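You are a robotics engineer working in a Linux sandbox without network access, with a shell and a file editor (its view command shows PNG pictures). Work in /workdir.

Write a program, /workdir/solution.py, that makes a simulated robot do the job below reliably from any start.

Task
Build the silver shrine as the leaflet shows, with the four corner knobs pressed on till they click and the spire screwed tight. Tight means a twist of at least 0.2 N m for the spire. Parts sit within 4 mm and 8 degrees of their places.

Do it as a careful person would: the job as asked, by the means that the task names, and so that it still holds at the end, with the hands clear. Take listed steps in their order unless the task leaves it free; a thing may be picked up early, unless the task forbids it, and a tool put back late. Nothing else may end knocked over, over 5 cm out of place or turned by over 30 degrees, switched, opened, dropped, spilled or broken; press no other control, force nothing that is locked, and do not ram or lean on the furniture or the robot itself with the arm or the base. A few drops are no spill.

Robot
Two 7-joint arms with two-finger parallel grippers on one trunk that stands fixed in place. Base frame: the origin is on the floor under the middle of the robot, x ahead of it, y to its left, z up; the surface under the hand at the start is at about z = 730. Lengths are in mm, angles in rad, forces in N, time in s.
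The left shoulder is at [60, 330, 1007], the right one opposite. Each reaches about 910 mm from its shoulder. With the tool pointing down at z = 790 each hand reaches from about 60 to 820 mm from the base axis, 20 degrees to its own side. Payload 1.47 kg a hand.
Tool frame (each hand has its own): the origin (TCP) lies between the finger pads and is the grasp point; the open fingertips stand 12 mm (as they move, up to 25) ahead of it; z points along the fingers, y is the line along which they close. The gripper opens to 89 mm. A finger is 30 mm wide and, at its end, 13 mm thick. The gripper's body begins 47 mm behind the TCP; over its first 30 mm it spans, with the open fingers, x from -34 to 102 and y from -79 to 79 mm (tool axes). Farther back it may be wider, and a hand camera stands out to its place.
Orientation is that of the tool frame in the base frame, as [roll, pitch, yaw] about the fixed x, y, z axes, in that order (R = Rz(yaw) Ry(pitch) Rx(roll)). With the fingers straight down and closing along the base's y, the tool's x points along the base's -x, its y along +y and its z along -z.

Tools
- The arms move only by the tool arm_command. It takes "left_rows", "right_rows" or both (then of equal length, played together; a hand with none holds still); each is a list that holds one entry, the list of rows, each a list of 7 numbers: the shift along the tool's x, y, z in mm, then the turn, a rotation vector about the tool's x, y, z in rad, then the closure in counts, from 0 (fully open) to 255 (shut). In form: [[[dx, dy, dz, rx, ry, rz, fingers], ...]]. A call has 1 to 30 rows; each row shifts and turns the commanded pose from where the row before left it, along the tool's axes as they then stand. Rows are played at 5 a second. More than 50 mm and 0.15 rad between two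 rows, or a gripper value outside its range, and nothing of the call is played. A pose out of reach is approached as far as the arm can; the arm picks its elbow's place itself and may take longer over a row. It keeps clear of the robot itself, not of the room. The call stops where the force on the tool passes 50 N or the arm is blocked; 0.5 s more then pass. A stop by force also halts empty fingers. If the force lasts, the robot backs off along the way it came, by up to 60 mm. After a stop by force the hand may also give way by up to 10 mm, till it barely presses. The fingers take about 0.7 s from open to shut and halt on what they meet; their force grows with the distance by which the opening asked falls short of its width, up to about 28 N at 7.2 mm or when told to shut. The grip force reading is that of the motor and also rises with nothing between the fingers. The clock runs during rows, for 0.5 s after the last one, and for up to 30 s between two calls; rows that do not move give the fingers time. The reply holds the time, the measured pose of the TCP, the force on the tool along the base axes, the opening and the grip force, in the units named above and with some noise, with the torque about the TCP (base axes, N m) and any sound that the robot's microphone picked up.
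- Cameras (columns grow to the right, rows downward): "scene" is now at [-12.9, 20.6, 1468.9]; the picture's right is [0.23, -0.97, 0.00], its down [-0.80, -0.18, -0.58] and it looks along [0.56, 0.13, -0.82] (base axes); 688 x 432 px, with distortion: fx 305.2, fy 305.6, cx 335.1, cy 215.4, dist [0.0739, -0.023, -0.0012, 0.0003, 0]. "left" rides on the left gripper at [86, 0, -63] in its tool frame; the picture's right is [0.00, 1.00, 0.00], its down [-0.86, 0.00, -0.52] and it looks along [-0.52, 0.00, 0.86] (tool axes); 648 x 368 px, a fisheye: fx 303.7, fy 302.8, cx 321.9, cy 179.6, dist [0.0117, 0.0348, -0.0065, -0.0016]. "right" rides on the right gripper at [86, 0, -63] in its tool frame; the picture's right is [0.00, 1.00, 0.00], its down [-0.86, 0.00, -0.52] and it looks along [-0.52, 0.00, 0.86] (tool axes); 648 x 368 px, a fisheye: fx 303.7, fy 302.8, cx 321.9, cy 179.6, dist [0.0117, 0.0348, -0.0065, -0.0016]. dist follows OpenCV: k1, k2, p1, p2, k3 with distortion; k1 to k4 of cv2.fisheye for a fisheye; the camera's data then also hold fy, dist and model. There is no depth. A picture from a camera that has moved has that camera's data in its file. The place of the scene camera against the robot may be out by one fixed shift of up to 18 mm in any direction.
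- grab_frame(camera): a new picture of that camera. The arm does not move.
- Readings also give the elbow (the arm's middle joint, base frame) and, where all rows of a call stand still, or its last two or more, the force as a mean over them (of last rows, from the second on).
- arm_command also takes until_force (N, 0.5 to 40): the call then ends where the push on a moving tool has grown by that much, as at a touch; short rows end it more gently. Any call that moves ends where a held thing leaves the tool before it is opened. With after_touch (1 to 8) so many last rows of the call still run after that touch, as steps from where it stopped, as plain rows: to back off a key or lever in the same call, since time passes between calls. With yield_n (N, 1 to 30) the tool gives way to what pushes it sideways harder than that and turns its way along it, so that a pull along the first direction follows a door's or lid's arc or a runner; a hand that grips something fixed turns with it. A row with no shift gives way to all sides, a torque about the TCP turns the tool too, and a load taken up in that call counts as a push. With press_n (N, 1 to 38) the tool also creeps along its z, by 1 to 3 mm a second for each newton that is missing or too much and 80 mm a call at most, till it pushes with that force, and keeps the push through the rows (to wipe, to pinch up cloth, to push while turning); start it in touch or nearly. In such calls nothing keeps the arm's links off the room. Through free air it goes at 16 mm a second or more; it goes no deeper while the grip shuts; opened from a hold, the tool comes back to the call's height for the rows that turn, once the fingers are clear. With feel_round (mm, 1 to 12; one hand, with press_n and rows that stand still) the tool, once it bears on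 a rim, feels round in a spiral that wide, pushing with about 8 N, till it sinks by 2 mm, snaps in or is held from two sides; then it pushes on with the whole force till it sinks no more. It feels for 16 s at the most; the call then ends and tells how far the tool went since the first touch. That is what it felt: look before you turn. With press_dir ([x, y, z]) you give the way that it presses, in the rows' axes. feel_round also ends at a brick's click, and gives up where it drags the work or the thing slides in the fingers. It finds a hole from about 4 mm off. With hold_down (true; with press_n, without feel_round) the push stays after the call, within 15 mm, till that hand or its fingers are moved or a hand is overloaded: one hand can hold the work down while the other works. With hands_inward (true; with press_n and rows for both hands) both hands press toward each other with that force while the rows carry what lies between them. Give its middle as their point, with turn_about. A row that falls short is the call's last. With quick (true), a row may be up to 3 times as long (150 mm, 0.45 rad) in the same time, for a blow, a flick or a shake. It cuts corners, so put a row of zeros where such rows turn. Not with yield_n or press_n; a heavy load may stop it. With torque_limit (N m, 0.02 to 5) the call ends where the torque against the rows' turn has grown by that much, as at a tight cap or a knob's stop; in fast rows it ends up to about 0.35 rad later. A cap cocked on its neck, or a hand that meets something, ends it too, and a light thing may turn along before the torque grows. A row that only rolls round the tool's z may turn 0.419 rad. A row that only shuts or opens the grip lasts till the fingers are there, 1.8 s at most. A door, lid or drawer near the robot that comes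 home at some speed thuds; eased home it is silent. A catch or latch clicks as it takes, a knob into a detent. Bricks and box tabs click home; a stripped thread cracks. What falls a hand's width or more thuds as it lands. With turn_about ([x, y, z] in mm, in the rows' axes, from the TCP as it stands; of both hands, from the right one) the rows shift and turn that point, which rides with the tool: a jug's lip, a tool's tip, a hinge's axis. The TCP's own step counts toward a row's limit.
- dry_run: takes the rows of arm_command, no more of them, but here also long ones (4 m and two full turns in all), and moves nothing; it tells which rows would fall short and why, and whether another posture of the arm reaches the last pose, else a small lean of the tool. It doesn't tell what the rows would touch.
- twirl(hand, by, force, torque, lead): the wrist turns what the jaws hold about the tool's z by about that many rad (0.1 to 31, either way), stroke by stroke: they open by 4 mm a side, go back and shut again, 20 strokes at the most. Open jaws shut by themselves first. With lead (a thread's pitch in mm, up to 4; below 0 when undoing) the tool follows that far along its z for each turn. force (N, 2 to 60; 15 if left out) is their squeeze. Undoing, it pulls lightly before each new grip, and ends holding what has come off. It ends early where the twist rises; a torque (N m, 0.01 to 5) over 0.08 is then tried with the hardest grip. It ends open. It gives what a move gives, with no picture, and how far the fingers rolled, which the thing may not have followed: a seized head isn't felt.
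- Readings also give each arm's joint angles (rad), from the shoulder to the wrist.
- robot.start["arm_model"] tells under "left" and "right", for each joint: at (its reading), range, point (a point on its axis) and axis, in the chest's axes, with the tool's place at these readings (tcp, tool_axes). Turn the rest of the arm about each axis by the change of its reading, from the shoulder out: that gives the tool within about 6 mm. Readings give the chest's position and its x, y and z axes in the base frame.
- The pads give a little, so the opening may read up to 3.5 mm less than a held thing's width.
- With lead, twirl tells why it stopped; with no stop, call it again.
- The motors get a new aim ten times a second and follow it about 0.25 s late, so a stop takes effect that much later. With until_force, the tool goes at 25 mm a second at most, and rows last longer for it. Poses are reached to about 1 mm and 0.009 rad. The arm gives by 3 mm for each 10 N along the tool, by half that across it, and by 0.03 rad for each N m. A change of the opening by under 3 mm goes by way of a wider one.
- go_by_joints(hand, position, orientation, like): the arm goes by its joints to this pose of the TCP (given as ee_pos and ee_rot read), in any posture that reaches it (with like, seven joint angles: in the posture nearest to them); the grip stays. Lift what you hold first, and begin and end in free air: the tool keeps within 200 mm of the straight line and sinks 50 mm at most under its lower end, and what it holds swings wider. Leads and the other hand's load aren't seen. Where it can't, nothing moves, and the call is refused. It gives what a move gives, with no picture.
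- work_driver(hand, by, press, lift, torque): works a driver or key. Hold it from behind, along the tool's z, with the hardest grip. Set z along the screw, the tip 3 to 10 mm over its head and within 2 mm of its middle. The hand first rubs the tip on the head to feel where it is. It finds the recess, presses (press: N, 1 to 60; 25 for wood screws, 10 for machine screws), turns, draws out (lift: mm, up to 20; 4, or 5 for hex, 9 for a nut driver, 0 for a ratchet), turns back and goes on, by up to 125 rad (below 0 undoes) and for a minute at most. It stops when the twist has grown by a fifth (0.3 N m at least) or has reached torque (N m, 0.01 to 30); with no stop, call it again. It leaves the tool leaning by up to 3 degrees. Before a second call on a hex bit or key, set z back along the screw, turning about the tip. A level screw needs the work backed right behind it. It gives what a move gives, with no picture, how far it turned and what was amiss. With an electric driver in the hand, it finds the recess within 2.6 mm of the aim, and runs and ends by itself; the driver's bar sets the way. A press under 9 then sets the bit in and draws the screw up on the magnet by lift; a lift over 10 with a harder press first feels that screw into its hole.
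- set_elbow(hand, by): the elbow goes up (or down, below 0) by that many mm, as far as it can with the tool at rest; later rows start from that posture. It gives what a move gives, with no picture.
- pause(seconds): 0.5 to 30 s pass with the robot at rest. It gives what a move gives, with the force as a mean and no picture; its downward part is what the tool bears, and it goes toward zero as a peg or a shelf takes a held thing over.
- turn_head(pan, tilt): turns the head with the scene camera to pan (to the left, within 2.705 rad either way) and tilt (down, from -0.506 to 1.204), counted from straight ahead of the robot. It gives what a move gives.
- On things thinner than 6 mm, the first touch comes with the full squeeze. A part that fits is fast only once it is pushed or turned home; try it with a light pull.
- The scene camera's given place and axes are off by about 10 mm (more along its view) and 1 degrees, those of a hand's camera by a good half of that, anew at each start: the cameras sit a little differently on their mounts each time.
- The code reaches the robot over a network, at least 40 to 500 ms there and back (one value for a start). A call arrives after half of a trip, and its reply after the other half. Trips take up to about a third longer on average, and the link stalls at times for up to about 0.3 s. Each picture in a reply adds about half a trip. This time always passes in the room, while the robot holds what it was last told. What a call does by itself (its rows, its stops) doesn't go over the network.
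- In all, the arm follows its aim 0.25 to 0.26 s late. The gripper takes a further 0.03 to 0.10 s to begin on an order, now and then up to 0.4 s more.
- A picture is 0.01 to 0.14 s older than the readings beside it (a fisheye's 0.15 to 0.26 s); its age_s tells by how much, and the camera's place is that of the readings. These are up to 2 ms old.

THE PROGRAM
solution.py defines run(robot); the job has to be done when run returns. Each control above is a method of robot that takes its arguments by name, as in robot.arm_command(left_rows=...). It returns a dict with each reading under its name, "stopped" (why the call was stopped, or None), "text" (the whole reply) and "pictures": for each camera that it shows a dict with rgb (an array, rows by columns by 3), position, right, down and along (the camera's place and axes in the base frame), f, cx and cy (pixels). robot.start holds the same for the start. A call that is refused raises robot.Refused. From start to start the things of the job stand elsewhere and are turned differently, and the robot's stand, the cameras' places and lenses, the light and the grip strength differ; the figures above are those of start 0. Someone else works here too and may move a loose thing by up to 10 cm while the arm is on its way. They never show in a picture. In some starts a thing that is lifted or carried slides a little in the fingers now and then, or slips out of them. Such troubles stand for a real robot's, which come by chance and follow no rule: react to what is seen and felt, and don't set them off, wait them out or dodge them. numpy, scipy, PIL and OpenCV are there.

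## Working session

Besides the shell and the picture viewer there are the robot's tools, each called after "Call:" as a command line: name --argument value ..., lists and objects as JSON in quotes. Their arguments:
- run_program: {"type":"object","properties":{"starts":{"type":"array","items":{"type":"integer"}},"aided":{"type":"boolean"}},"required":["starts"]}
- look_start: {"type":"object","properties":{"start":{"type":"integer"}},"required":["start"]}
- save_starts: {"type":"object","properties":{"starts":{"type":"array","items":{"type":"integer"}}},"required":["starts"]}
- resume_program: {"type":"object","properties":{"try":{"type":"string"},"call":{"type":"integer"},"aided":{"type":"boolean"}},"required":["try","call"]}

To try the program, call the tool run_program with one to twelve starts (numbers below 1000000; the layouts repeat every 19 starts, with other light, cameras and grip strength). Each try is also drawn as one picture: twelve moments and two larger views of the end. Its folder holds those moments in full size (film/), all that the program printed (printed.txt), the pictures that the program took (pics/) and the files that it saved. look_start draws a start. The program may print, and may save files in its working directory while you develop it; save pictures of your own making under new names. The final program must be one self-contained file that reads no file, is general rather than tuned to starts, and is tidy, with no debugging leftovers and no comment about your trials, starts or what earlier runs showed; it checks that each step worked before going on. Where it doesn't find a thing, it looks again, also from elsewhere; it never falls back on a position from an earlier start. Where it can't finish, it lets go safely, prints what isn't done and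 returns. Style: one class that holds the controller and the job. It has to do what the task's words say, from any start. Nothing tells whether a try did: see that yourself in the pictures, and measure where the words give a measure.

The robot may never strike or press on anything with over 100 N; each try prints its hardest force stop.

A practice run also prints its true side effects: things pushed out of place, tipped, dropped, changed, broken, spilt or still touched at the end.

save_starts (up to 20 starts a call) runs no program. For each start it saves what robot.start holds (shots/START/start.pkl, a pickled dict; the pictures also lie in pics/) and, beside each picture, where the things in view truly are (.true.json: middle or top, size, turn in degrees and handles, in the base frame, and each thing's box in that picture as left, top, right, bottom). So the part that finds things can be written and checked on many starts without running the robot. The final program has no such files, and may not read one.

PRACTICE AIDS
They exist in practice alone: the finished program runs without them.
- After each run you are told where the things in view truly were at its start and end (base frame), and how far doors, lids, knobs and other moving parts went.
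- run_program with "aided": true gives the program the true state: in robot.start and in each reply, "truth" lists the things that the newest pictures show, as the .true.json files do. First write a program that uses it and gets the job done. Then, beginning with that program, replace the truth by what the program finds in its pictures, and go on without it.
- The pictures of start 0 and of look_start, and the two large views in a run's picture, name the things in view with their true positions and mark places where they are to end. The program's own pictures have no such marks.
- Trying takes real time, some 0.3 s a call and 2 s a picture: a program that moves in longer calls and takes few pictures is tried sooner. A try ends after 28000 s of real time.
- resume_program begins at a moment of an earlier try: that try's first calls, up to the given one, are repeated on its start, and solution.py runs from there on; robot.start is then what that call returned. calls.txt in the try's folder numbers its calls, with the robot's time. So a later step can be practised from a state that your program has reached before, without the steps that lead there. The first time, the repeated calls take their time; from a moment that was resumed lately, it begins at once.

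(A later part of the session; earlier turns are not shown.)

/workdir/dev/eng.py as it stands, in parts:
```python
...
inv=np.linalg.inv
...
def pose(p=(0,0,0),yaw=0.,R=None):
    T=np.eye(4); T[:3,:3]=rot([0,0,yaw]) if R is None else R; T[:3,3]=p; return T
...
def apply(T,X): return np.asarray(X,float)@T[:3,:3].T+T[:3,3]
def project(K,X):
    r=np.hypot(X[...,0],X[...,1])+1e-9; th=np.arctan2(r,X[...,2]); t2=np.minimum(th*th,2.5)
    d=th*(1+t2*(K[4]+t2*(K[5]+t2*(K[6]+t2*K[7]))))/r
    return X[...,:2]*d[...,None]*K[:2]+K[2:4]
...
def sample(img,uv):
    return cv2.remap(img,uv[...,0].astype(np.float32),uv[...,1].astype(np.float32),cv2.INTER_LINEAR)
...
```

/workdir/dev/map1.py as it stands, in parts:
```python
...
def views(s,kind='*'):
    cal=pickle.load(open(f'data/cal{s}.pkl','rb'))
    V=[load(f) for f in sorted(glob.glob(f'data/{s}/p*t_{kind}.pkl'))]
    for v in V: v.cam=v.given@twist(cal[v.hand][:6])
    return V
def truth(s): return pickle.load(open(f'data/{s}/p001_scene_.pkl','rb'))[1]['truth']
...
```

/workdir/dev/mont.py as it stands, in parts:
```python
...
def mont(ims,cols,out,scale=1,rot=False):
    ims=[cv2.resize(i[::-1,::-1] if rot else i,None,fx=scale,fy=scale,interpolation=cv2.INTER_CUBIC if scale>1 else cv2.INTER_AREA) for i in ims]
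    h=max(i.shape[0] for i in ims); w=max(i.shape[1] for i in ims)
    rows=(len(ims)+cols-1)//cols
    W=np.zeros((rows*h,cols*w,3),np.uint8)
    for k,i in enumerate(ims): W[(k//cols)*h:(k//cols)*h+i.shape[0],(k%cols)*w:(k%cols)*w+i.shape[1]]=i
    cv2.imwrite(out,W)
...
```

```bash
cd /workdir; cat dev/eng.py; cat dev/e1.py; cat dev/map1.py dev/v2.py dev/v4.py dev/k1.py
```

```text
import numpy as np, cv2, pickle, glob, sys, time
from types import SimpleNamespace as NS
from scipy.spatial.transform import Rotation
np.set_printoptions(linewidth=200,suppress=True,precision=2)
inv=np.linalg.inv
def rot(v): return cv2.Rodrigues(np.asarray(v,float))[0]
def rotvec(R): return Rotation.from_matrix(R).as_rotvec()
def pose(p=(0,0,0),yaw=0.,R=None):
    T=np.eye(4); T[:3,:3]=rot([0,0,yaw]) if R is None else R; T[:3,3]=p; return T
def twist(x): return pose(x[:3],R=rot(x[3:6]))
def apply(T,X): return np.asarray(X,float)@T[:3,:3].T+T[:3,3]
def project(K,X):
    r=np.hypot(X[...,0],X[...,1])+1e-9; th=np.arctan2(r,X[...,2]); t2=np.minimum(th*th,2.5)
    d=th*(1+t2*(K[4]+t2*(K[5]+t2*(K[6]+t2*K[7]))))/r
    return X[...,:2]*d[...,None]*K[:2]+K[2:4]
def rays(K,uv):
    xy=(np.asarray(uv,float)-K[2:4])/K[:2]; d=np.linalg.norm(xy,axis=-1,keepdims=True)+1e-9; th=d
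    for i in range(8):
        t2=th*th; th=d/(1+t2*(K[4]+t2*(K[5]+t2*(K[6]+t2*K[7]))))
    return np.concatenate([xy*np.sin(th)/d,np.cos(th)],-1)
def sample(img,uv):
    return cv2.remap(img,uv[...,0].astype(np.float32),uv[...,1].astype(np.float32),cv2.INTER_LINEAR)
def ramp(x,a,b): return np.clip((x-a)/(b-a),0,1)
def mkview(P,hand,state=None):
    u,_,vt=np.linalg.svd(np.array([P['right'],P['down'],P['along']],float).T)
    rgb=P['rgb'].astype(np.float32)
    v=NS(hand=hand,given=pose(P['position'],R=u@vt),K=np.array([P['f'],P['fy'],P['cx'],P['cy'],*P['dist'][:4]]),rgb=rgb,state=state)
    s=cv2.GaussianBlur(rgb,(0,0),0.6); L=np.log(s+2); a=L[...,0]-L[...,1]; b=L[...,2]-L[...,1]; top=s.max(-1)
    mat=(b>0.3)&(a<0)&(top>35)
    if mat.sum()>2000: a=a-np.clip(np.median(a[mat])+0.24,-.15,.15); b=b-np.clip(np.median(b[mat])-0.48,-.15,.15)
    dark=(top<52)&(np.abs(b)<0.3)&(np.abs(a)<0.25)
    dark[:170]=False
    n,lab=cv2.connectedComponents(cv2.morphologyEx(dark.astype(np.uint8),cv2.MORPH_OPEN,np.ones((5,5))))
    hid=np.isin(lab,[l for l in np.unique(lab[-4]) if l])
    vv,uu=np.mgrid[:rgb.shape[0],:rgb.shape[1]]
    hid|=np.hypot(uu-v.K[2],vv-v.K[3])>330
    v.open=1-cv2.dilate(hid.astype(np.float32),np.ones((5,5)))
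    v.blue=ramp(b-a,0.25,0.5)
    v.gold=ramp(-b,0.55,0.8)*ramp(a,0.7,0.5)
    v.red=ramp(a,0.6,0.9)
    v.silver=ramp(np.abs(a-b-0.07),0.4,0.22)*ramp(top,25,50)
    v.a,v.b=a,b
    return v
def load(f):
    P,_,st=pickle.load(open(f,'rb')); return mkview(P,'left' if '_left' in f else 'right',st)
def loop(pts,step):
    """samples along a closed polygon: points and unit tangents"""
    pts=np.asarray(pts,float); X=[];D=[]
    for a,b in zip(pts,np.roll(pts,-1,0)):
        l=np.linalg.norm(b-a); n=max(1,int(l/step))
        for u in (np.arange(n)+.5)/n: X.append(a+u*(b-a)); D.append((b-a)/l)
    return np.c_[X,D]
def rect(x,y,w,h,z): return [(x-w/2,y-h/2,z),(x+w/2,y-h/2,z),(x+w/2,y+h/2,z),(x-w/2,y+h/2,z)]
def ring(x,y,r,z,n=24): return [(x+r*np.cos(a),y+r*np.sin(a),z) for a in np.arange(n)*2*np.pi/n]
def box(x,y,w,h,z0,z1): return np.array(rect(x,y,w,h,z0)+rect(x,y,w,h,z1))
def lathe(prof,n=20): return [np.array(ring(0,0,a[0],a[1],n)+ring(0,0,b[0],b[1],n)) for a,b in zip(prof,prof[1:])]
def slab(poly,t): return np.array([(x,y,z) for x,z in poly for y in (-t/2,t/2)])
TINT={'silver':(1,.98,.94),'gold':(1,.75,.26),'red':(1,.22,.27),'wood':(1,.8,.56)}
def outline(pieces,Tc,step=2.5):
    """points and tangents of the outline of convex pieces as a camera sees them"""
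    E=[];planes=[];first=[0]
    mid=apply(Tc,pieces[0].mean(0)); R=rot(np.cross(mid/np.linalg.norm(mid),[0,0,1])); Tv=pose(R=R)@Tc
    for p in pieces:
        c=apply(Tv,p); q=300*c[:,:2]/np.maximum(c[:,2:],5)
        i=cv2.convexHull(q.astype(np.float32),returnPoints=False)[:,0]; j=np.roll(i,-1)
        d=q[j]-q[i]; l=np.linalg.norm(d,axis=1)+1e-9; n=np.c_[d[:,1],-d[:,0]]/l[:,None]
        planes.append(np.c_[n,-(n*q[i]).sum(1)]); first.append(first[-1]+len(i))
        cum=np.cumsum(l); at=np.arange(step/2,cum[-1],step); k=np.searchsorted(cum,at); u=(1-(cum[k]-at)/l[k])[:,None]
        D=p[j][k]-p[i][k]
        E.append(np.c_[p[i][k]+u*D,D/np.linalg.norm(D,axis=1,keepdims=True),q[i][k]+u*d[k]+0.4*n[k],np.ones(len(k))])
    E=np.vstack(E)
    return E[np.maximum.reduceat(E[:,6:]@np.vstack(planes).T,first[:-1],axis=1).min(1)>0,:6]
def measure(v,Tc,E,mat,spread):
    uv=project(v.K,apply(Tc,E[:,:3])); t=project(v.K,apply(Tc,E[:,:3]+0.1*E[:,3:]))-uv
    t/=np.linalg.norm(t,axis=1,keepdims=True)+1e-12; n=np.c_[t[:,1],-t[:,0]]
    d=np.arange(-int(5*spread)-5,int(5*spread)+6)*0.5
    at=uv[:,None]+n[:,None]*d[None,:,None]
    c=sum(sample(v.rgb,at+k*t[:,None]) for k in (-1,0,1))/3
    g=c[:,3:-1]-c[:,1:-3]+0.5*(c[:,4:]-c[:,:-4]) if False else c[:,4:-2]-c[:,2:-4]+0.3*(c[:,5:-1]-c[:,1:-5])
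    if mat:
        m=np.array(TINT[mat]); m/=np.linalg.norm(m); g=g-0.7*(g@m)[...,None]*m
        cls=sample(getattr(v,mat),at); gate=0.12+np.clip(cls[:,:-6]-cls[:,6:],0,1)
    else: gate=0.3
    g=np.linalg.norm(g,axis=-1); d=d[3:-3]
    s=gate*g/(g+0.15*c.mean((1,2))[:,None]+4)
    peak=np.zeros(g.shape,bool); peak[:,1:-1]=(g[:,1:-1]>=g[:,:-2])&(g[:,1:-1]>g[:,2:])
    k=np.clip((s*peak*np.exp(-0.5*(d/spread)**2)).argmax(1),1,len(d)-2); i=np.arange(len(k))
    a,b,e=g[i,k-1],g[i,k],g[i,k+1]
    off=d[k]+0.25*np.clip((a-e)/np.minimum(a-2*b+e,-1e-6),-1,1)
    seen=sample(v.open,at).min(1)>0.9
    return uv,n,off,(s*peak)[i,k]*seen,seen
def fit(shape,views,place,x,sigma,spreads=(6,4,3,2,1.5,1.2,1.2),dbg=None,swell=0.3):
    x=np.array(x,float); x0=x.copy(); sigma=np.array(sigma,float); nx=len(x); nv=len(views)
    for spread in spreads:
        J=[];r=[];w=[];S=[];I=[]
        for iv,v in enumerate(views):
            Tc=place(x,v); Td=[place(x+1e-3*sigma*e,v) for e in np.eye(nx)]
            for mat,body in shape:
                E=outline(body,Tc) if mat else body
                if not len(E): continue
                uv,n,off,s,seen=measure(v,Tc,E,mat,spread)
                j=np.zeros((len(E),nx+nv)); j[:,nx+iv]=swell if mat else 0
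                j[:,:nx]=np.stack([((project(v.K,apply(T,E[:,:3]))-uv)*n).sum(1)*1e3 for T in Td],1)
                J.append(j[seen]); r.append(off[seen]); w.append(s[seen]); I.append(np.full(seen.sum(),iv))
                if dbg is not None and spread==spreads[-1]: dbg[(iv,mat,len(body))]=(uv,n,off,s)
        J,r,w,I=np.vstack(J),np.concatenate(r),np.concatenate(w),np.concatenate(I)
        prior=np.r_[(x0-x)/sigma,np.zeros(nv)]; d=np.zeros(nx+nv)
        for it in range(5):
            W=w/(1+((r-J@d)/(0.4*spread))**2)
            H=J.T@(J*W[:,None])+np.eye(nx+nv)
            d=np.linalg.solve(H,J.T@(W*r)+prior)
        x+=d[:nx]*sigma
    res=r-J@d
    return NS(x=x,score=(w*np.exp(-0.5*(res/0.8)**2)).sum()/max(len(w),1),n=len(w),std=np.sqrt(np.diag(inv(H)))[:nx]*sigma,swell=d[nx:]*swell,res=res,w=w,I=I)
def draw(v,dbg,iv,scale=3,crop=True,pad=25):
    im=cv2.resize(np.clip(v.rgb[:,:,::-1]*1.3,0,255).astype(np.uint8),None,fx=scale,fy=scale,interpolation=cv2.INTER_CUBIC); U=[]
    for (i,*_),(uv,n,off,s) in dbg.items():
        if i!=iv: continue
        U.append(uv)
        for a,b,o,w in zip(uv,n,off,s):
            cv2.circle(im,tuple(((a+.5)*scale-.5).round().astype(int).tolist()),1 if scale>3 else 0,(0,255,0) if w>.1 and abs(o)<1 else (255,0,255),-1)
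    if crop and U:
        U=np.vstack(U); a=np.maximum(U.min(0)-pad,0).astype(int)*scale; b=(U.max(0)+pad).astype(int)*scale; im=im[a[1]:b[1],a[0]:b[0]]
    return im
HOLES=np.vstack([loop(rect(x,y,13.4,13.4,0),2.5) for x in (-75,75) for y in (-52,52)]+[loop(rect(x,0,7.4,33.2,0),2.5) for x in (-75,75)]+[loop(rect(0,52,53.2,7.4,0),2.5),loop(ring(0,8,7.6,0),2),loop(ring(-36,-42,5.9,0,16),2),loop(ring(36,-42,5.9,0,16),2)])
PLATFORM=[('silver',[np.array(rect(0,0,190,150,0.))]),(None,HOLES)]
def run(robot):
    m=X(robot); tr=robot.start['truth']
    m.park('left'); m.park('right')
    tr=robot.grab_frame(camera='scene')['truth']
    get=lambda n:[np.array(t['centre']) for t in tr if t['name']==n]
    C=get('shrine platform')[0]
    for h,sg in (('left',1),('right',-1)):
        d=np.array(C[:2])-m.shoulder(h)[:2]; az=np.arctan2(d[1],d[0])
        for phi,pitch,z,ox,oy in [(2.4,0,990,0,0),(1.6,0,990,90,60),(0.8,0.5,990,-60,-60),(0,0,990,90,-60),(-0.8,0.4,990,0,60),(-1.6,0,990,0,0),(-2.4,0,990,90,0),(-2.4,0,900,0,0),(-0.8,0,900,20,0),(0.8,0,900,0,0),(2.4,0,900,20,0)]:
            T=tool((C[0],C[1],z),az+sg*phi,pitch); T[:2,3]+=T[:2,0]*(ox-90*pitch)+T[:2,1]*oy
            if m.jgo(h,T): m.rest(h); m.pic(h,'cal')
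        m.line(h,up(m.tcp(h),100)); m.park(h)
    H=np.pi/2
    for h,name,p,heads,w in [('left','spire',(532,420,765),(0,),50),('left','dome',(462,422,760),(0,),80),('left','cushion',(538,230,760),(0,),70),('left','seat',(472,327,776),(0,),80),('left','canopy',(304,311,777),(0.12,),70),
            ('left','vase',(471,165,778),(H,-H),45),('right','arch',(524,67,838),(H,-H),30),('right','pillar',(515,-98,860),(H,-H),40),('right','gable',(415,-183,786),(-H,H),24),('right','rail',(335,-184,782),(-H,H),24),('right','knob',(278,-130,762),(0,),45)]:
        a=m.choose(h,p,heads)
        m.pick(h,p,a,w,name)
        m.show(h,name,{'pillar':45,'arch':35}.get(name,10))
        m.jgo(h,tool((p[0],p[1],1000),a)); T=tool(p,a); m.line(h,up(T,25)); m.exact(h,up(T,25)); m.line(h,up(T,-3),step=4,until_force=4); m.say(h,name+' back')
        m.grip(h,w); m.line(h,tool((p[0],p[1],1000),a)); m.park(h)
import sys; sys.path.insert(0,'dev')
from eng import *
from mont import mont
def views(s,kind='*'):
    cal=pickle.load(open(f'data/cal{s}.pkl','rb'))
    V=[load(f) for f in sorted(glob.glob(f'data/{s}/p*t_{kind}.pkl'))]
    for v in V: v.cam=v.given@twist(cal[v.hand][:6])
    return V
def truth(s): return pickle.load(open(f'data/{s}/p001_scene_.pkl','rb'))[1]['truth']
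if __name__=='__main__':
  ims=[]
  for s in map(int,sys.argv[2:]):
    V=views(s); tr=truth(s); A=[t for t in tr if t['name']=='red arch'][0]
    T=pose((*A['centre'][:2],float(sys.argv[1])),np.radians(A['yaw']))
    a,b=np.meshgrid(np.arange(-500,450,1.),-np.arange(-120,380,1.))
    X=apply(T,np.stack([a,b,0*a],-1)); S=[]
    for v in V:
        uv=project(v.K,apply(inv(v.cam),X)); c=sample(v.rgb,uv); c[sample(v.open,uv)<.9]=np.nan; S.append(c)
    ims.append(np.clip(np.nan_to_num(np.nanmedian(S,0))*1.3,0,255).astype(np.uint8)[:,:,::-1].copy())
    cv2.putText(ims[-1],str(s),(5,30),0,1,(0,255,0),2)
  mont(ims,2,'/tmp/a.png')
import sys; sys.path.insert(0,'dev')
from eng import *
from mont import mont
def tcp(st,h): return pose(st[h+'_ee_pos'],R=Rotation.from_euler('xyz',st[h+'_ee_rot']).as_matrix())
def ortho(v,T,ax,a0,a1,b0,b1,k=8,gain=1.2):
    a,b=np.meshgrid(np.arange(a0,a1,1/k),np.arange(b0,b1,1/k)); X=np.zeros(a.shape+(3,)); X[...,ax[0]]=a; X[...,ax[1]]=b
    uv=project(v.K,apply(inv(v.cam)@T,X)).astype(np.float32)
    im=np.clip(cv2.remap(v.rgb,uv[...,0],uv[...,1],cv2.INTER_CUBIC)*gain,0,255).astype(np.uint8)[:,:,::-1].copy()
    o=im.copy()
    for t in range(-200,200,5):
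        c=(255,0,0) if t%10==0 else (255,255,0)
        cv2.line(o,(int((t-a0)*k),0),(int((t-a0)*k),9999),c,1); cv2.line(o,(0,int((t-b0)*k)),(9999,int((t-b0)*k)),c,1)
    im=cv2.addWeighted(o,.35,im,.65,0)
    for t in range(-200,200,10):
        cv2.putText(im,str(t),(int((t-a0)*k)-10,12),0,.45,(255,0,255),1); cv2.putText(im,str(t),(0,int((t-b0)*k)+4),0,.45,(255,0,255),1)
    return im
def getv(f,cal):
    v=load(f); v.cam=v.given@twist(cal[v.hand][:6]); return v
if __name__=='__main__':
    cal=pickle.load(open('data/cale1.pkl','rb')); ims=[]
    for n,ax,box_ in [(27,1,(-30,30,-25,35)),(33,1,(-35,35,-25,35)),(39,1,(-35,35,-25,35)),(45,1,(-35,35,-25,35)),(57,1,(-30,30,-20,40)),(51,1,(-35,35,-20,45))]:
        v=getv(glob.glob(f'data/e1/p{n:03d}*')[0],cal); T=tcp(v.state,'left' if v.hand=='right' else 'right')
        ims.append(ortho(v,T,(ax,2),*box_,k=9))
    mont(ims,3,'/tmp/a.png'); ims=[]
    for n,ax,box_ in [(64,0,(-60,60,-25,100)),(69,1,(-20,20,-40,115)),(76,0,(-45,45,-20,45))]:
        v=getv(glob.glob(f'data/e1/p{n:03d}*')[0],cal); T=tcp(v.state,'left' if v.hand=='right' else 'right')
        ims.append(ortho(v,T,(ax,2),*box_,k=7))
    H=max(i.shape[0] for i in ims); cv2.imwrite('/tmp/b.png',np.hstack([np.pad(i,((0,H-i.shape[0]),(0,0),(0,0))) for i in ims]))
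import sys; sys.path.insert(0,'dev')
from v2 import *
cal=pickle.load(open('data/cale1.pkl','rb'))
V=[getv(f,cal) for f in sorted(glob.glob('data/e1/p0[0-2]*cal.pkl'))]+[getv(f,cal) for f in sorted(glob.glob('data/15/*survey.pkl'))]
def merged(V,T,a0,a1,b0,b1,k):
    R=[]
    for bb in np.array_split(np.arange(b0,b1,1/k),20):
        a,b=np.meshgrid(np.arange(a0,a1,1/k),bb); X=apply(T,np.stack([a,b,0*a],-1)); S=[]
        for v in V:
            uv=project(v.K,apply(inv(v.cam),X)); c=sample(v.rgb,uv); c[sample(v.open,uv)<.9]=np.nan; S.append(c)
        R.append(np.nanmedian(S,0))
    im=np.clip(np.nan_to_num(np.vstack(R))*1.2,0,255).astype(np.uint8)[:,:,::-1].copy(); o=im.copy()
    for t in range(-600,600,10):
        c=(255,0,0) if t%50==0 else (255,255,0)
        cv2.line(o,(int((t-a0)*k),0),(int((t-a0)*k),9999),c,1); cv2.line(o,(0,int((t-b0)*k)),(9999,int((t-b0)*k)),c,1)
    im=cv2.addWeighted(o,.25,im,.75,0)
    for t in range(-600,600,50):
        cv2.putText(im,str(t),(int((t-a0)*k)-10,12),0,.45,(255,0,255),1); cv2.putText(im,str(t),(0,int((t-b0)*k)+4),0,.45,(255,0,255),1)
    return im
if __name__=='__main__':
    T=pose((524,67,763),np.radians(-89.7))
    cv2.imwrite('/tmp/a.png',merged(V,T,-430,340,-330,70,2.5))
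    # heights by photo-consistency
    def height(x,y,w,h,zs):
        a,b=np.meshgrid(np.arange(x-w,x+w,1.),np.arange(y-h,y+h,1.)); out=[]
        for z in zs:
            X=np.stack([a,b,0*a+z],-1); S=[]
            for v in V:
                uv=project(v.K,apply(inv(v.cam),X))
                if sample(v.open,uv).min()>.9:
                    g=np.log(sample(v.rgb,uv)[...,0]+5); g=g-cv2.GaussianBlur(g,(0,0),5); S.append(g/np.linalg.norm(g))
            out.append(np.linalg.norm(np.mean(S,0)))
        return zs[np.argmax(out)],round(max(out),2),len(S)
    zs=np.arange(715,790,.5)
    print('table',height(420,-330,40,30,zs),height(300,-330,40,30,zs),height(520,-340,40,30,zs))
    print('rim right',height(270,-255,20,10,zs),'rim left',height(400,474,30,10,zs),'back',height(574,330,8,30,zs),'front',height(215,-150,8,30,zs))
    print('side table',height(480,620,30,40,np.arange(600,850,2.)),height(500,750,40,40,np.arange(600,850,2.)))
import sys; sys.path.insert(0,'dev')
from map1 import *
s=int(sys.argv[1]); V=views(s)
xs,ys=np.meshgrid(np.arange(180,800,2.),np.arange(-450,620,2.),indexing='ij')
best=None
for z in (755,):
    X=np.stack([xs,ys,0*xs+z],-1); S=0;N=0
    for v in V:
        uv=project(v.K,apply(inv(v.cam),X)); o=sample(v.open,uv)>.9; S=S+o*sample(v.gold,uv); N=N+o
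    m=cv2.GaussianBlur((S/np.maximum(N,2)).astype(np.float32),(0,0),2)
    pk=(m==cv2.dilate(m,np.ones((11,11))))&(m>.4)
    for i,j in zip(*np.nonzero(pk)): print(xs[i,j],ys[i,j],round(m[i,j],2),N[i,j])
```

```bash
cd /workdir; ls data/15 data/e1 runs/009_start15 runs/010_start15 runs/011_start15 runs/012_start15 | head -300; cat dev/cal4.py; cat dev/model15.py; cat dev/mont.py
```

```text
data/15:
calls.txt
film
film.png
p001_scene_.pkl
p002_left_survey.pkl
p003_left_survey.pkl
p004_left_survey.pkl
p005_left_cal.pkl
p006_left_cal.pkl
p007_left_cal.pkl
p008_left_cal.pkl
p009_left_cal.pkl
p010_left_cal.pkl
p011_left_cal.pkl
p012_right_survey.pkl
p013_right_survey.pkl
p014_right_survey.pkl
p015_right_cal.pkl
p016_right_cal.pkl
p017_right_cal.pkl
p018_right_cal.pkl
p019_right_cal.pkl
p020_right_cal.pkl
p021_right_cal.pkl
pics
printed.txt
solution.py

data/e1:
calls.txt
film
film.png
p001_left_cal.pkl
p002_left_cal.pkl
p003_left_cal.pkl
p004_left_cal.pkl
p005_left_cal.pkl
p006_left_cal.pkl
p007_left_cal.pkl
p008_left_cal.pkl
p009_left_cal.pkl
p010_left_cal.pkl
p011_left_cal.pkl
p012_right_cal.pkl
p013_right_cal.pkl
p014_right_cal.pkl
p015_right_cal.pkl
p016_right_cal.pkl
p017_right_cal.pkl
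p018_right_cal.pkl
p019_right_cal.pkl
p020_right_cal.pkl
p021_right_cal.pkl
p022_right_cal.pkl
p023_left_spire-hover.pkl
p024_left_spire-at.pkl
p025_left_spire-shut.pkl
p026_left_spire-held.pkl
p027_right_spire-side.pkl
p028_right_spire-side.pkl
p029_left_dome-hover.pkl
p030_left_dome-at.pkl
p031_left_dome-shut.pkl
p032_left_dome-held.pkl
p033_right_dome-side.pkl
p034_right_dome-side.pkl
p035_left_cushion-hover.pkl
p036_left_cushion-at.pkl
p037_left_cushion-shut.pkl
p038_left_cushion-held.pkl
p039_right_cushion-side.pkl
p040_right_cushion-side.pkl
p041_left_seat-hover.pkl
p042_left_seat-at.pkl
p043_left_seat-shut.pkl
p044_left_seat-held.pkl
p045_right_seat-side.pkl
p046_right_seat-side.pkl
p047_left_canopy-hover.pkl
p048_left_canopy-at.pkl
p049_left_canopy-shut.pkl
p050_left_canopy-held.pkl
p051_right_canopy-side.pkl
p052_right_canopy-side.pkl
p053_left_vase-hover.pkl
p054_left_vase-at.pkl
p055_left_vase-shut.pkl
p056_left_vase-held.pkl
p057_right_vase-side.pkl
p058_right_vase-side.pkl
p059_right_arch-hover.pkl
p060_right_arch-at.pkl
p061_right_arch-shut.pkl
p062_right_arch-held.pkl
p063_left_arch-side.pkl
p064_left_arch-side.pkl
p065_right_pillar-hover.pkl
p066_right_pillar-at.pkl
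p067_right_pillar-shut.pkl
p068_right_pillar-held.pkl
p069_left_pillar-side.pkl
p070_left_pillar-side.pkl
p071_right_gable-hover.pkl
p072_right_gable-at.pkl
p073_right_gable-shut.pkl
p074_right_gable-held.pkl
p075_left_gable-side.pkl
p076_left_gable-side.pkl
p077_right_rail-hover.pkl
p078_right_rail-at.pkl
p079_right_rail-shut.pkl
p080_right_rail-held.pkl
p081_left_rail-side.pkl
p082_left_rail-side.pkl
p083_right_knob-hover.pkl
p084_right_knob-at.pkl
p085_right_knob-shut.pkl
p086_right_knob-held.pkl
p087_left_knob-side.pkl
p088_left_knob-side.pkl
pics
printed.txt
solution.py

runs/009_start15:
calls.txt
film
film.png
p001_right_arch-hover.pkl
p002_right_arch-shut.pkl
p003_right_arch-held.pkl
p004_right_arch-over.pkl
p005_right_arch-in.pkl
p006_left_seat-hover.pkl
p007_left_seat-shut.pkl
p008_left_seat-held.pkl
p009_left_seat-over.pkl
p010_left_seat-in.pkl
p011_left_cushion-hover.pkl
p012_left_cushion-shut.pkl
p013_left_cushion-held.pkl
p014_left_cushion-over.pkl
p015_left_cushion-in.pkl
p016_left_vase-hover.pkl
p017_left_vase-shut.pkl
p018_left_vase-held.pkl
p019_left_vase-over.pkl
p020_left_vase-in.pkl
p021_left_vase-hover.pkl
p022_left_vase-shut.pkl
p023_left_vase-held.pkl
p024_left_vase-over.pkl
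p025_left_vase-in.pkl
p026_right_rail-hover.pkl
p027_right_rail-shut.pkl
p028_right_rail-held.pkl
p029_right_rail-over.pkl
p030_right_rail-in.pkl
p031_right_rail-hover.pkl
p032_right_rail-shut.pkl
p033_right_rail-held.pkl
p034_left_rail-side.pkl
p035_right_rail-over.pkl
p036_right_rail-in.pkl
p037_right_pillar-hover.pkl
p038_right_pillar-shut.pkl
p039_right_pillar-held.pkl
p040_right_pillar-over.pkl
p041_right_pillar-in.pkl
p042_right_pillar-hover.pkl
p043_right_pillar-shut.pkl
p044_right_pillar-held.pkl
p045_right_pillar-over.pkl
p046_right_pillar-in.pkl
p047_right_pillar-hover.pkl
p048_right_pillar-shut.pkl
p049_right_pillar-held.pkl
p050_right_pillar-over.pkl
p051_right_pillar-in.pkl
p052_right_pillar-hover.pkl
p053_right_pillar-shut.pkl
p054_right_pillar-held.pkl
p055_right_pillar-over.pkl
p056_right_pillar-in.pkl
p057_left_canopy-hover.pkl
pics
printed.txt
solution.py

runs/010_start15:
calls.txt
film
film.png
p001_left_canopy-hover.pkl
p002_left_canopy-shut.pkl
p003_left_canopy-held.pkl
p004_left_canopy-over.pkl
p005_left_canopy-in.pkl
p006_right_knob-hover.pkl
p007_right_knob-shut.pkl
p008_right_knob-held.pkl
p009_left_knob-side.pkl
p010_right_knob-over.pkl
p011_right_knob-in.pkl
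p012_right_knob-pressed.pkl
pics
printed.txt
solution.py

runs/011_start15:
calls.txt
film
film.png
p001_right_knob-hover.pkl
p002_right_knob-shut.pkl
p003_right_knob-held.pkl
p004_left_knob-side.pkl
p005_right_knob-over.pkl
p006_right_knob-in.pkl
p007_right_knob-pressed.pkl
p008_right_gable-hover.pkl
p009_right_gable-shut.pkl
p010_right_gable-held.pkl
p011_right_gable-over.pkl
p012_right_gable-in.pkl
p013_left_dome-hover.pkl
p014_left_dome-shut.pkl
p015_left_dome-held.pkl
p016_left_dome-over.pkl
p017_left_dome-in.pkl
p018_left_spire-hover.pkl
p019_left_spire-shut.pkl
p020_left_spire-held.pkl
p021_left_spire-over.pkl
p022_left_spire-in.pkl
p023_left_twirl.pkl
p024_left_twirl.pkl
p025_left_twirl.pkl
p026_left_twirl.pkl
pics
printed.txt
solution.py

runs/012_start15:
calls.txt
film
film.png
p001_right_knob-hover.pkl
p002_right_knob-shut.pkl
p003_right_knob-held.pkl
p004_right_knob-over.pkl
p005_right_knob-in.pkl
p006_right_knob-hover.pkl
p007_right_knob-shut.pkl
p008_right_knob-held.pkl
p009_right_knob-over.pkl
p010_right_knob-in.pkl
p011_right_knob-hover.pkl
p012_right_knob-shut.pkl
p013_right_knob-held.pkl
p014_right_knob-over.pkl
p015_right_knob-in.pkl
p016_left_spire-hover.pkl
p017_left_spire-shut.pkl
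p018_left_spire-held.pkl
p019_left_spire-over.pkl
p020_left_spire-in.pkl
p021_right_side.pkl
pics
printed.txt
solution.py
import sys; sys.path.insert(0,'dev')
from eng import *
from mont import mont
V=[load(f) for f in sorted(glob.glob(f'data/e1/p*cal.pkl'))]
T0=pose((342,111,781),np.radians(-90))@pose((0,11,0))
out={}
for k,h in enumerate(('left','right')):
    W=[v for v in V if v.hand==h]; dbg={}
    f=fit(PLATFORM,W,lambda x,v:inv(v.given@twist(x[:6]))@T0@pose(x[6:9],x[9]),np.zeros(10),[10,10,10,.015,.015,.015,10,10,5,.05],(14,10,7,5,3,2,1.5,1.2,1.2),dbg)
    out[h]=f.x; print(h,f.x*[1,1,1,1e3,1e3,1e3,1,1,1,1e3],'%.2f'%f.score,f.swell); print(f.std*[1,1,1,1e3,1e3,1e3,1,1,1,1e3])
    print([round(np.sqrt(np.average(f.res[(f.I==i)&(abs(f.res)<1.5)]**2,weights=f.w[(f.I==i)&(abs(f.res)<1.5)])),2) for i in range(len(W))])
pickle.dump(out,open('data/cale1.pkl','wb'))
mont([draw(v,dbg,i,1,False) for i,v in enumerate(W)],3,'/tmp/a.png')
MODEL= {'left': {'at': [-0.98332, -0.34156, 0.53634, 1.90887, 0.17226, 1.52996, 2.66163], 'range': [[-3.05433, 3.05433], [-2.02458, 2.05949], [-3.05433, 3.05433], [-0.05236, 3.15905], [-3.05433, 3.05433], [-1.65806, 3.10669], [-3.05433, 3.05433]], 'point': [[60.0, 330.0, 0.0], [60.0, 330.0, 0.0], [5.6, 248.3, 276.1], [51.5, 268.8, 291.2], [364.0, 416.5, 353.5], [364.0, 416.5, 353.5], [431.4, 451.6, 256.5]], 'axis': [[0.0, 0.0, -1.0], [-0.8323, 0.5543, 0.0], [0.1857, 0.2788, -0.9422], [-0.4486, 0.8772, 0.1712], [-0.8863, -0.4613, 0.0409], [-0.4617, 0.8871, -0.0002], [0.0, 0.0002, 1.0]], 'slides': [False, False, False, False, False, False, False], 'tcp': [431.4, 451.5, 106.7], 'tool_axes': [[-1.0, 0.0001, 0.0], [0.0001, 1.0, -0.0002], [0.0, -0.0002, -1.0]]}, 'right': {'at': [0.55938, 0.18361, 0.15691, 1.40359, -0.02862, 1.55648, -2.42758], 'range':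 [[-3.05433, 3.05433], [-2.02458, 2.05949], [-3.05433, 3.05433], [-0.05236, 3.15905], [-3.05433, 3.05433], [-1.65806, 3.10669], [-3.05433, 3.05433]], 'point': [[60.0, -330.0, 0.0], [60.0, -330.0, 0.0], [105.4, -301.6, 288.1], [144.2, -267.6, 278.6], [405.3, -44.3, 351.2], [405.3, -44.3, 351.2], [462.8, 5.5, 254.2]], 'axis': [[0.0, 0.0, 1.0], [-0.5306, 0.8476, 0.0], [0.1548, 0.0969, 0.9832], [-0.6543, 0.7557, 0.0285], [0.7557, 0.6548, -0.0143], [-0.6549, 0.7558, -0.0001], [0.0, -0.0001, -1.0]], 'slides': [False, False, False, False, False, False, False], 'tcp': [462.8, 5.5, 104.4], 'tool_axes': [[-1.0, 0.0, 0.0], [0.0, 1.0, -0.0001], [0.0, -0.0001, -1.0]]}}
import sys,pickle,glob,numpy as np,cv2
def load(f):
    if f.endswith('.pkl'): return pickle.load(open(f,'rb'))[0]['rgb'][:,:,::-1]
    return cv2.imread(f)
def mont(ims,cols,out,scale=1,rot=False):
    ims=[cv2.resize(i[::-1,::-1] if rot else i,None,fx=scale,fy=scale,interpolation=cv2.INTER_CUBIC if scale>1 else cv2.INTER_AREA) for i in ims]
    h=max(i.shape[0] for i in ims); w=max(i.shape[1] for i in ims)
    rows=(len(ims)+cols-1)//cols
    W=np.zeros((rows*h,cols*w,3),np.uint8)
    for k,i in enumerate(ims): W[(k//cols)*h:(k//cols)*h+i.shape[0],(k%cols)*w:(k%cols)*w+i.shape[1]]=i
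    cv2.imwrite(out,W)
if __name__=='__main__':
    out,cols,scale,rot=sys.argv[1],int(sys.argv[2]),float(sys.argv[3]),int(sys.argv[4])
    mont([load(f) for f in sys.argv[5:]],cols,out,scale,rot)
```

View /workdir/start0/pics/000_scene.png

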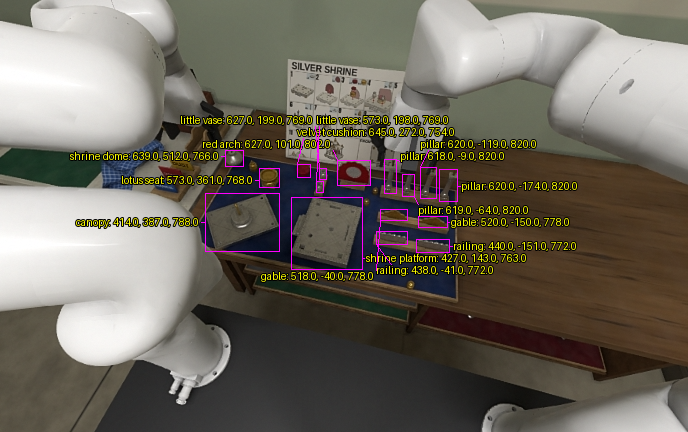

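```bash
cd /workdir; cat > dev/map2.py <<'E'
import sys; sys.path.insert(0,'dev')
from map1 import *
ims=[]
for s in map(int,sys.argv[2:]):
    V=views(s); tr=truth(s); A=[t for t in tr if t['name']=='red arch'][0]
    T=pose((*A['centre'][:2],float(sys.argv[1])),np.radians(A['yaw']))
    a,b=np.meshgrid(np.arange(-520,420,1.5),-np.arange(-130,400,1.5))
    X=apply(T,np.stack([a,b,0*a],-1)); S=[]
    for v in V:
        uv=project(v.K,apply(inv(v.cam),X)); c=sample(v.rgb,uv); c[sample(v.open,uv)<.9]=np.nan; S.append(c)
    ims.append(np.clip(np.nan_to_num(np.nanmedian(S,0))*1.4,0,255).astype(np.uint8)[:,:,::-1].copy())
    cv2.putText(ims[-1],'%d (%d,%d) %d'%(s,A['centre'][0],A['centre'][1],A['yaw']),(5,20),0,.6,(0,255,0),2)
mont(ims,3,'/tmp/a.png')
E
python3 dev/map2.py 753 0 1 2 3 4 5 6 7 8 2>/dev/null; cp /tmp/a.png /tmp/b.png; python3 dev/map2.py 753 9 10 11 12 13 14 16 17 18 2>/dev/null
```

```text
(no output)
```

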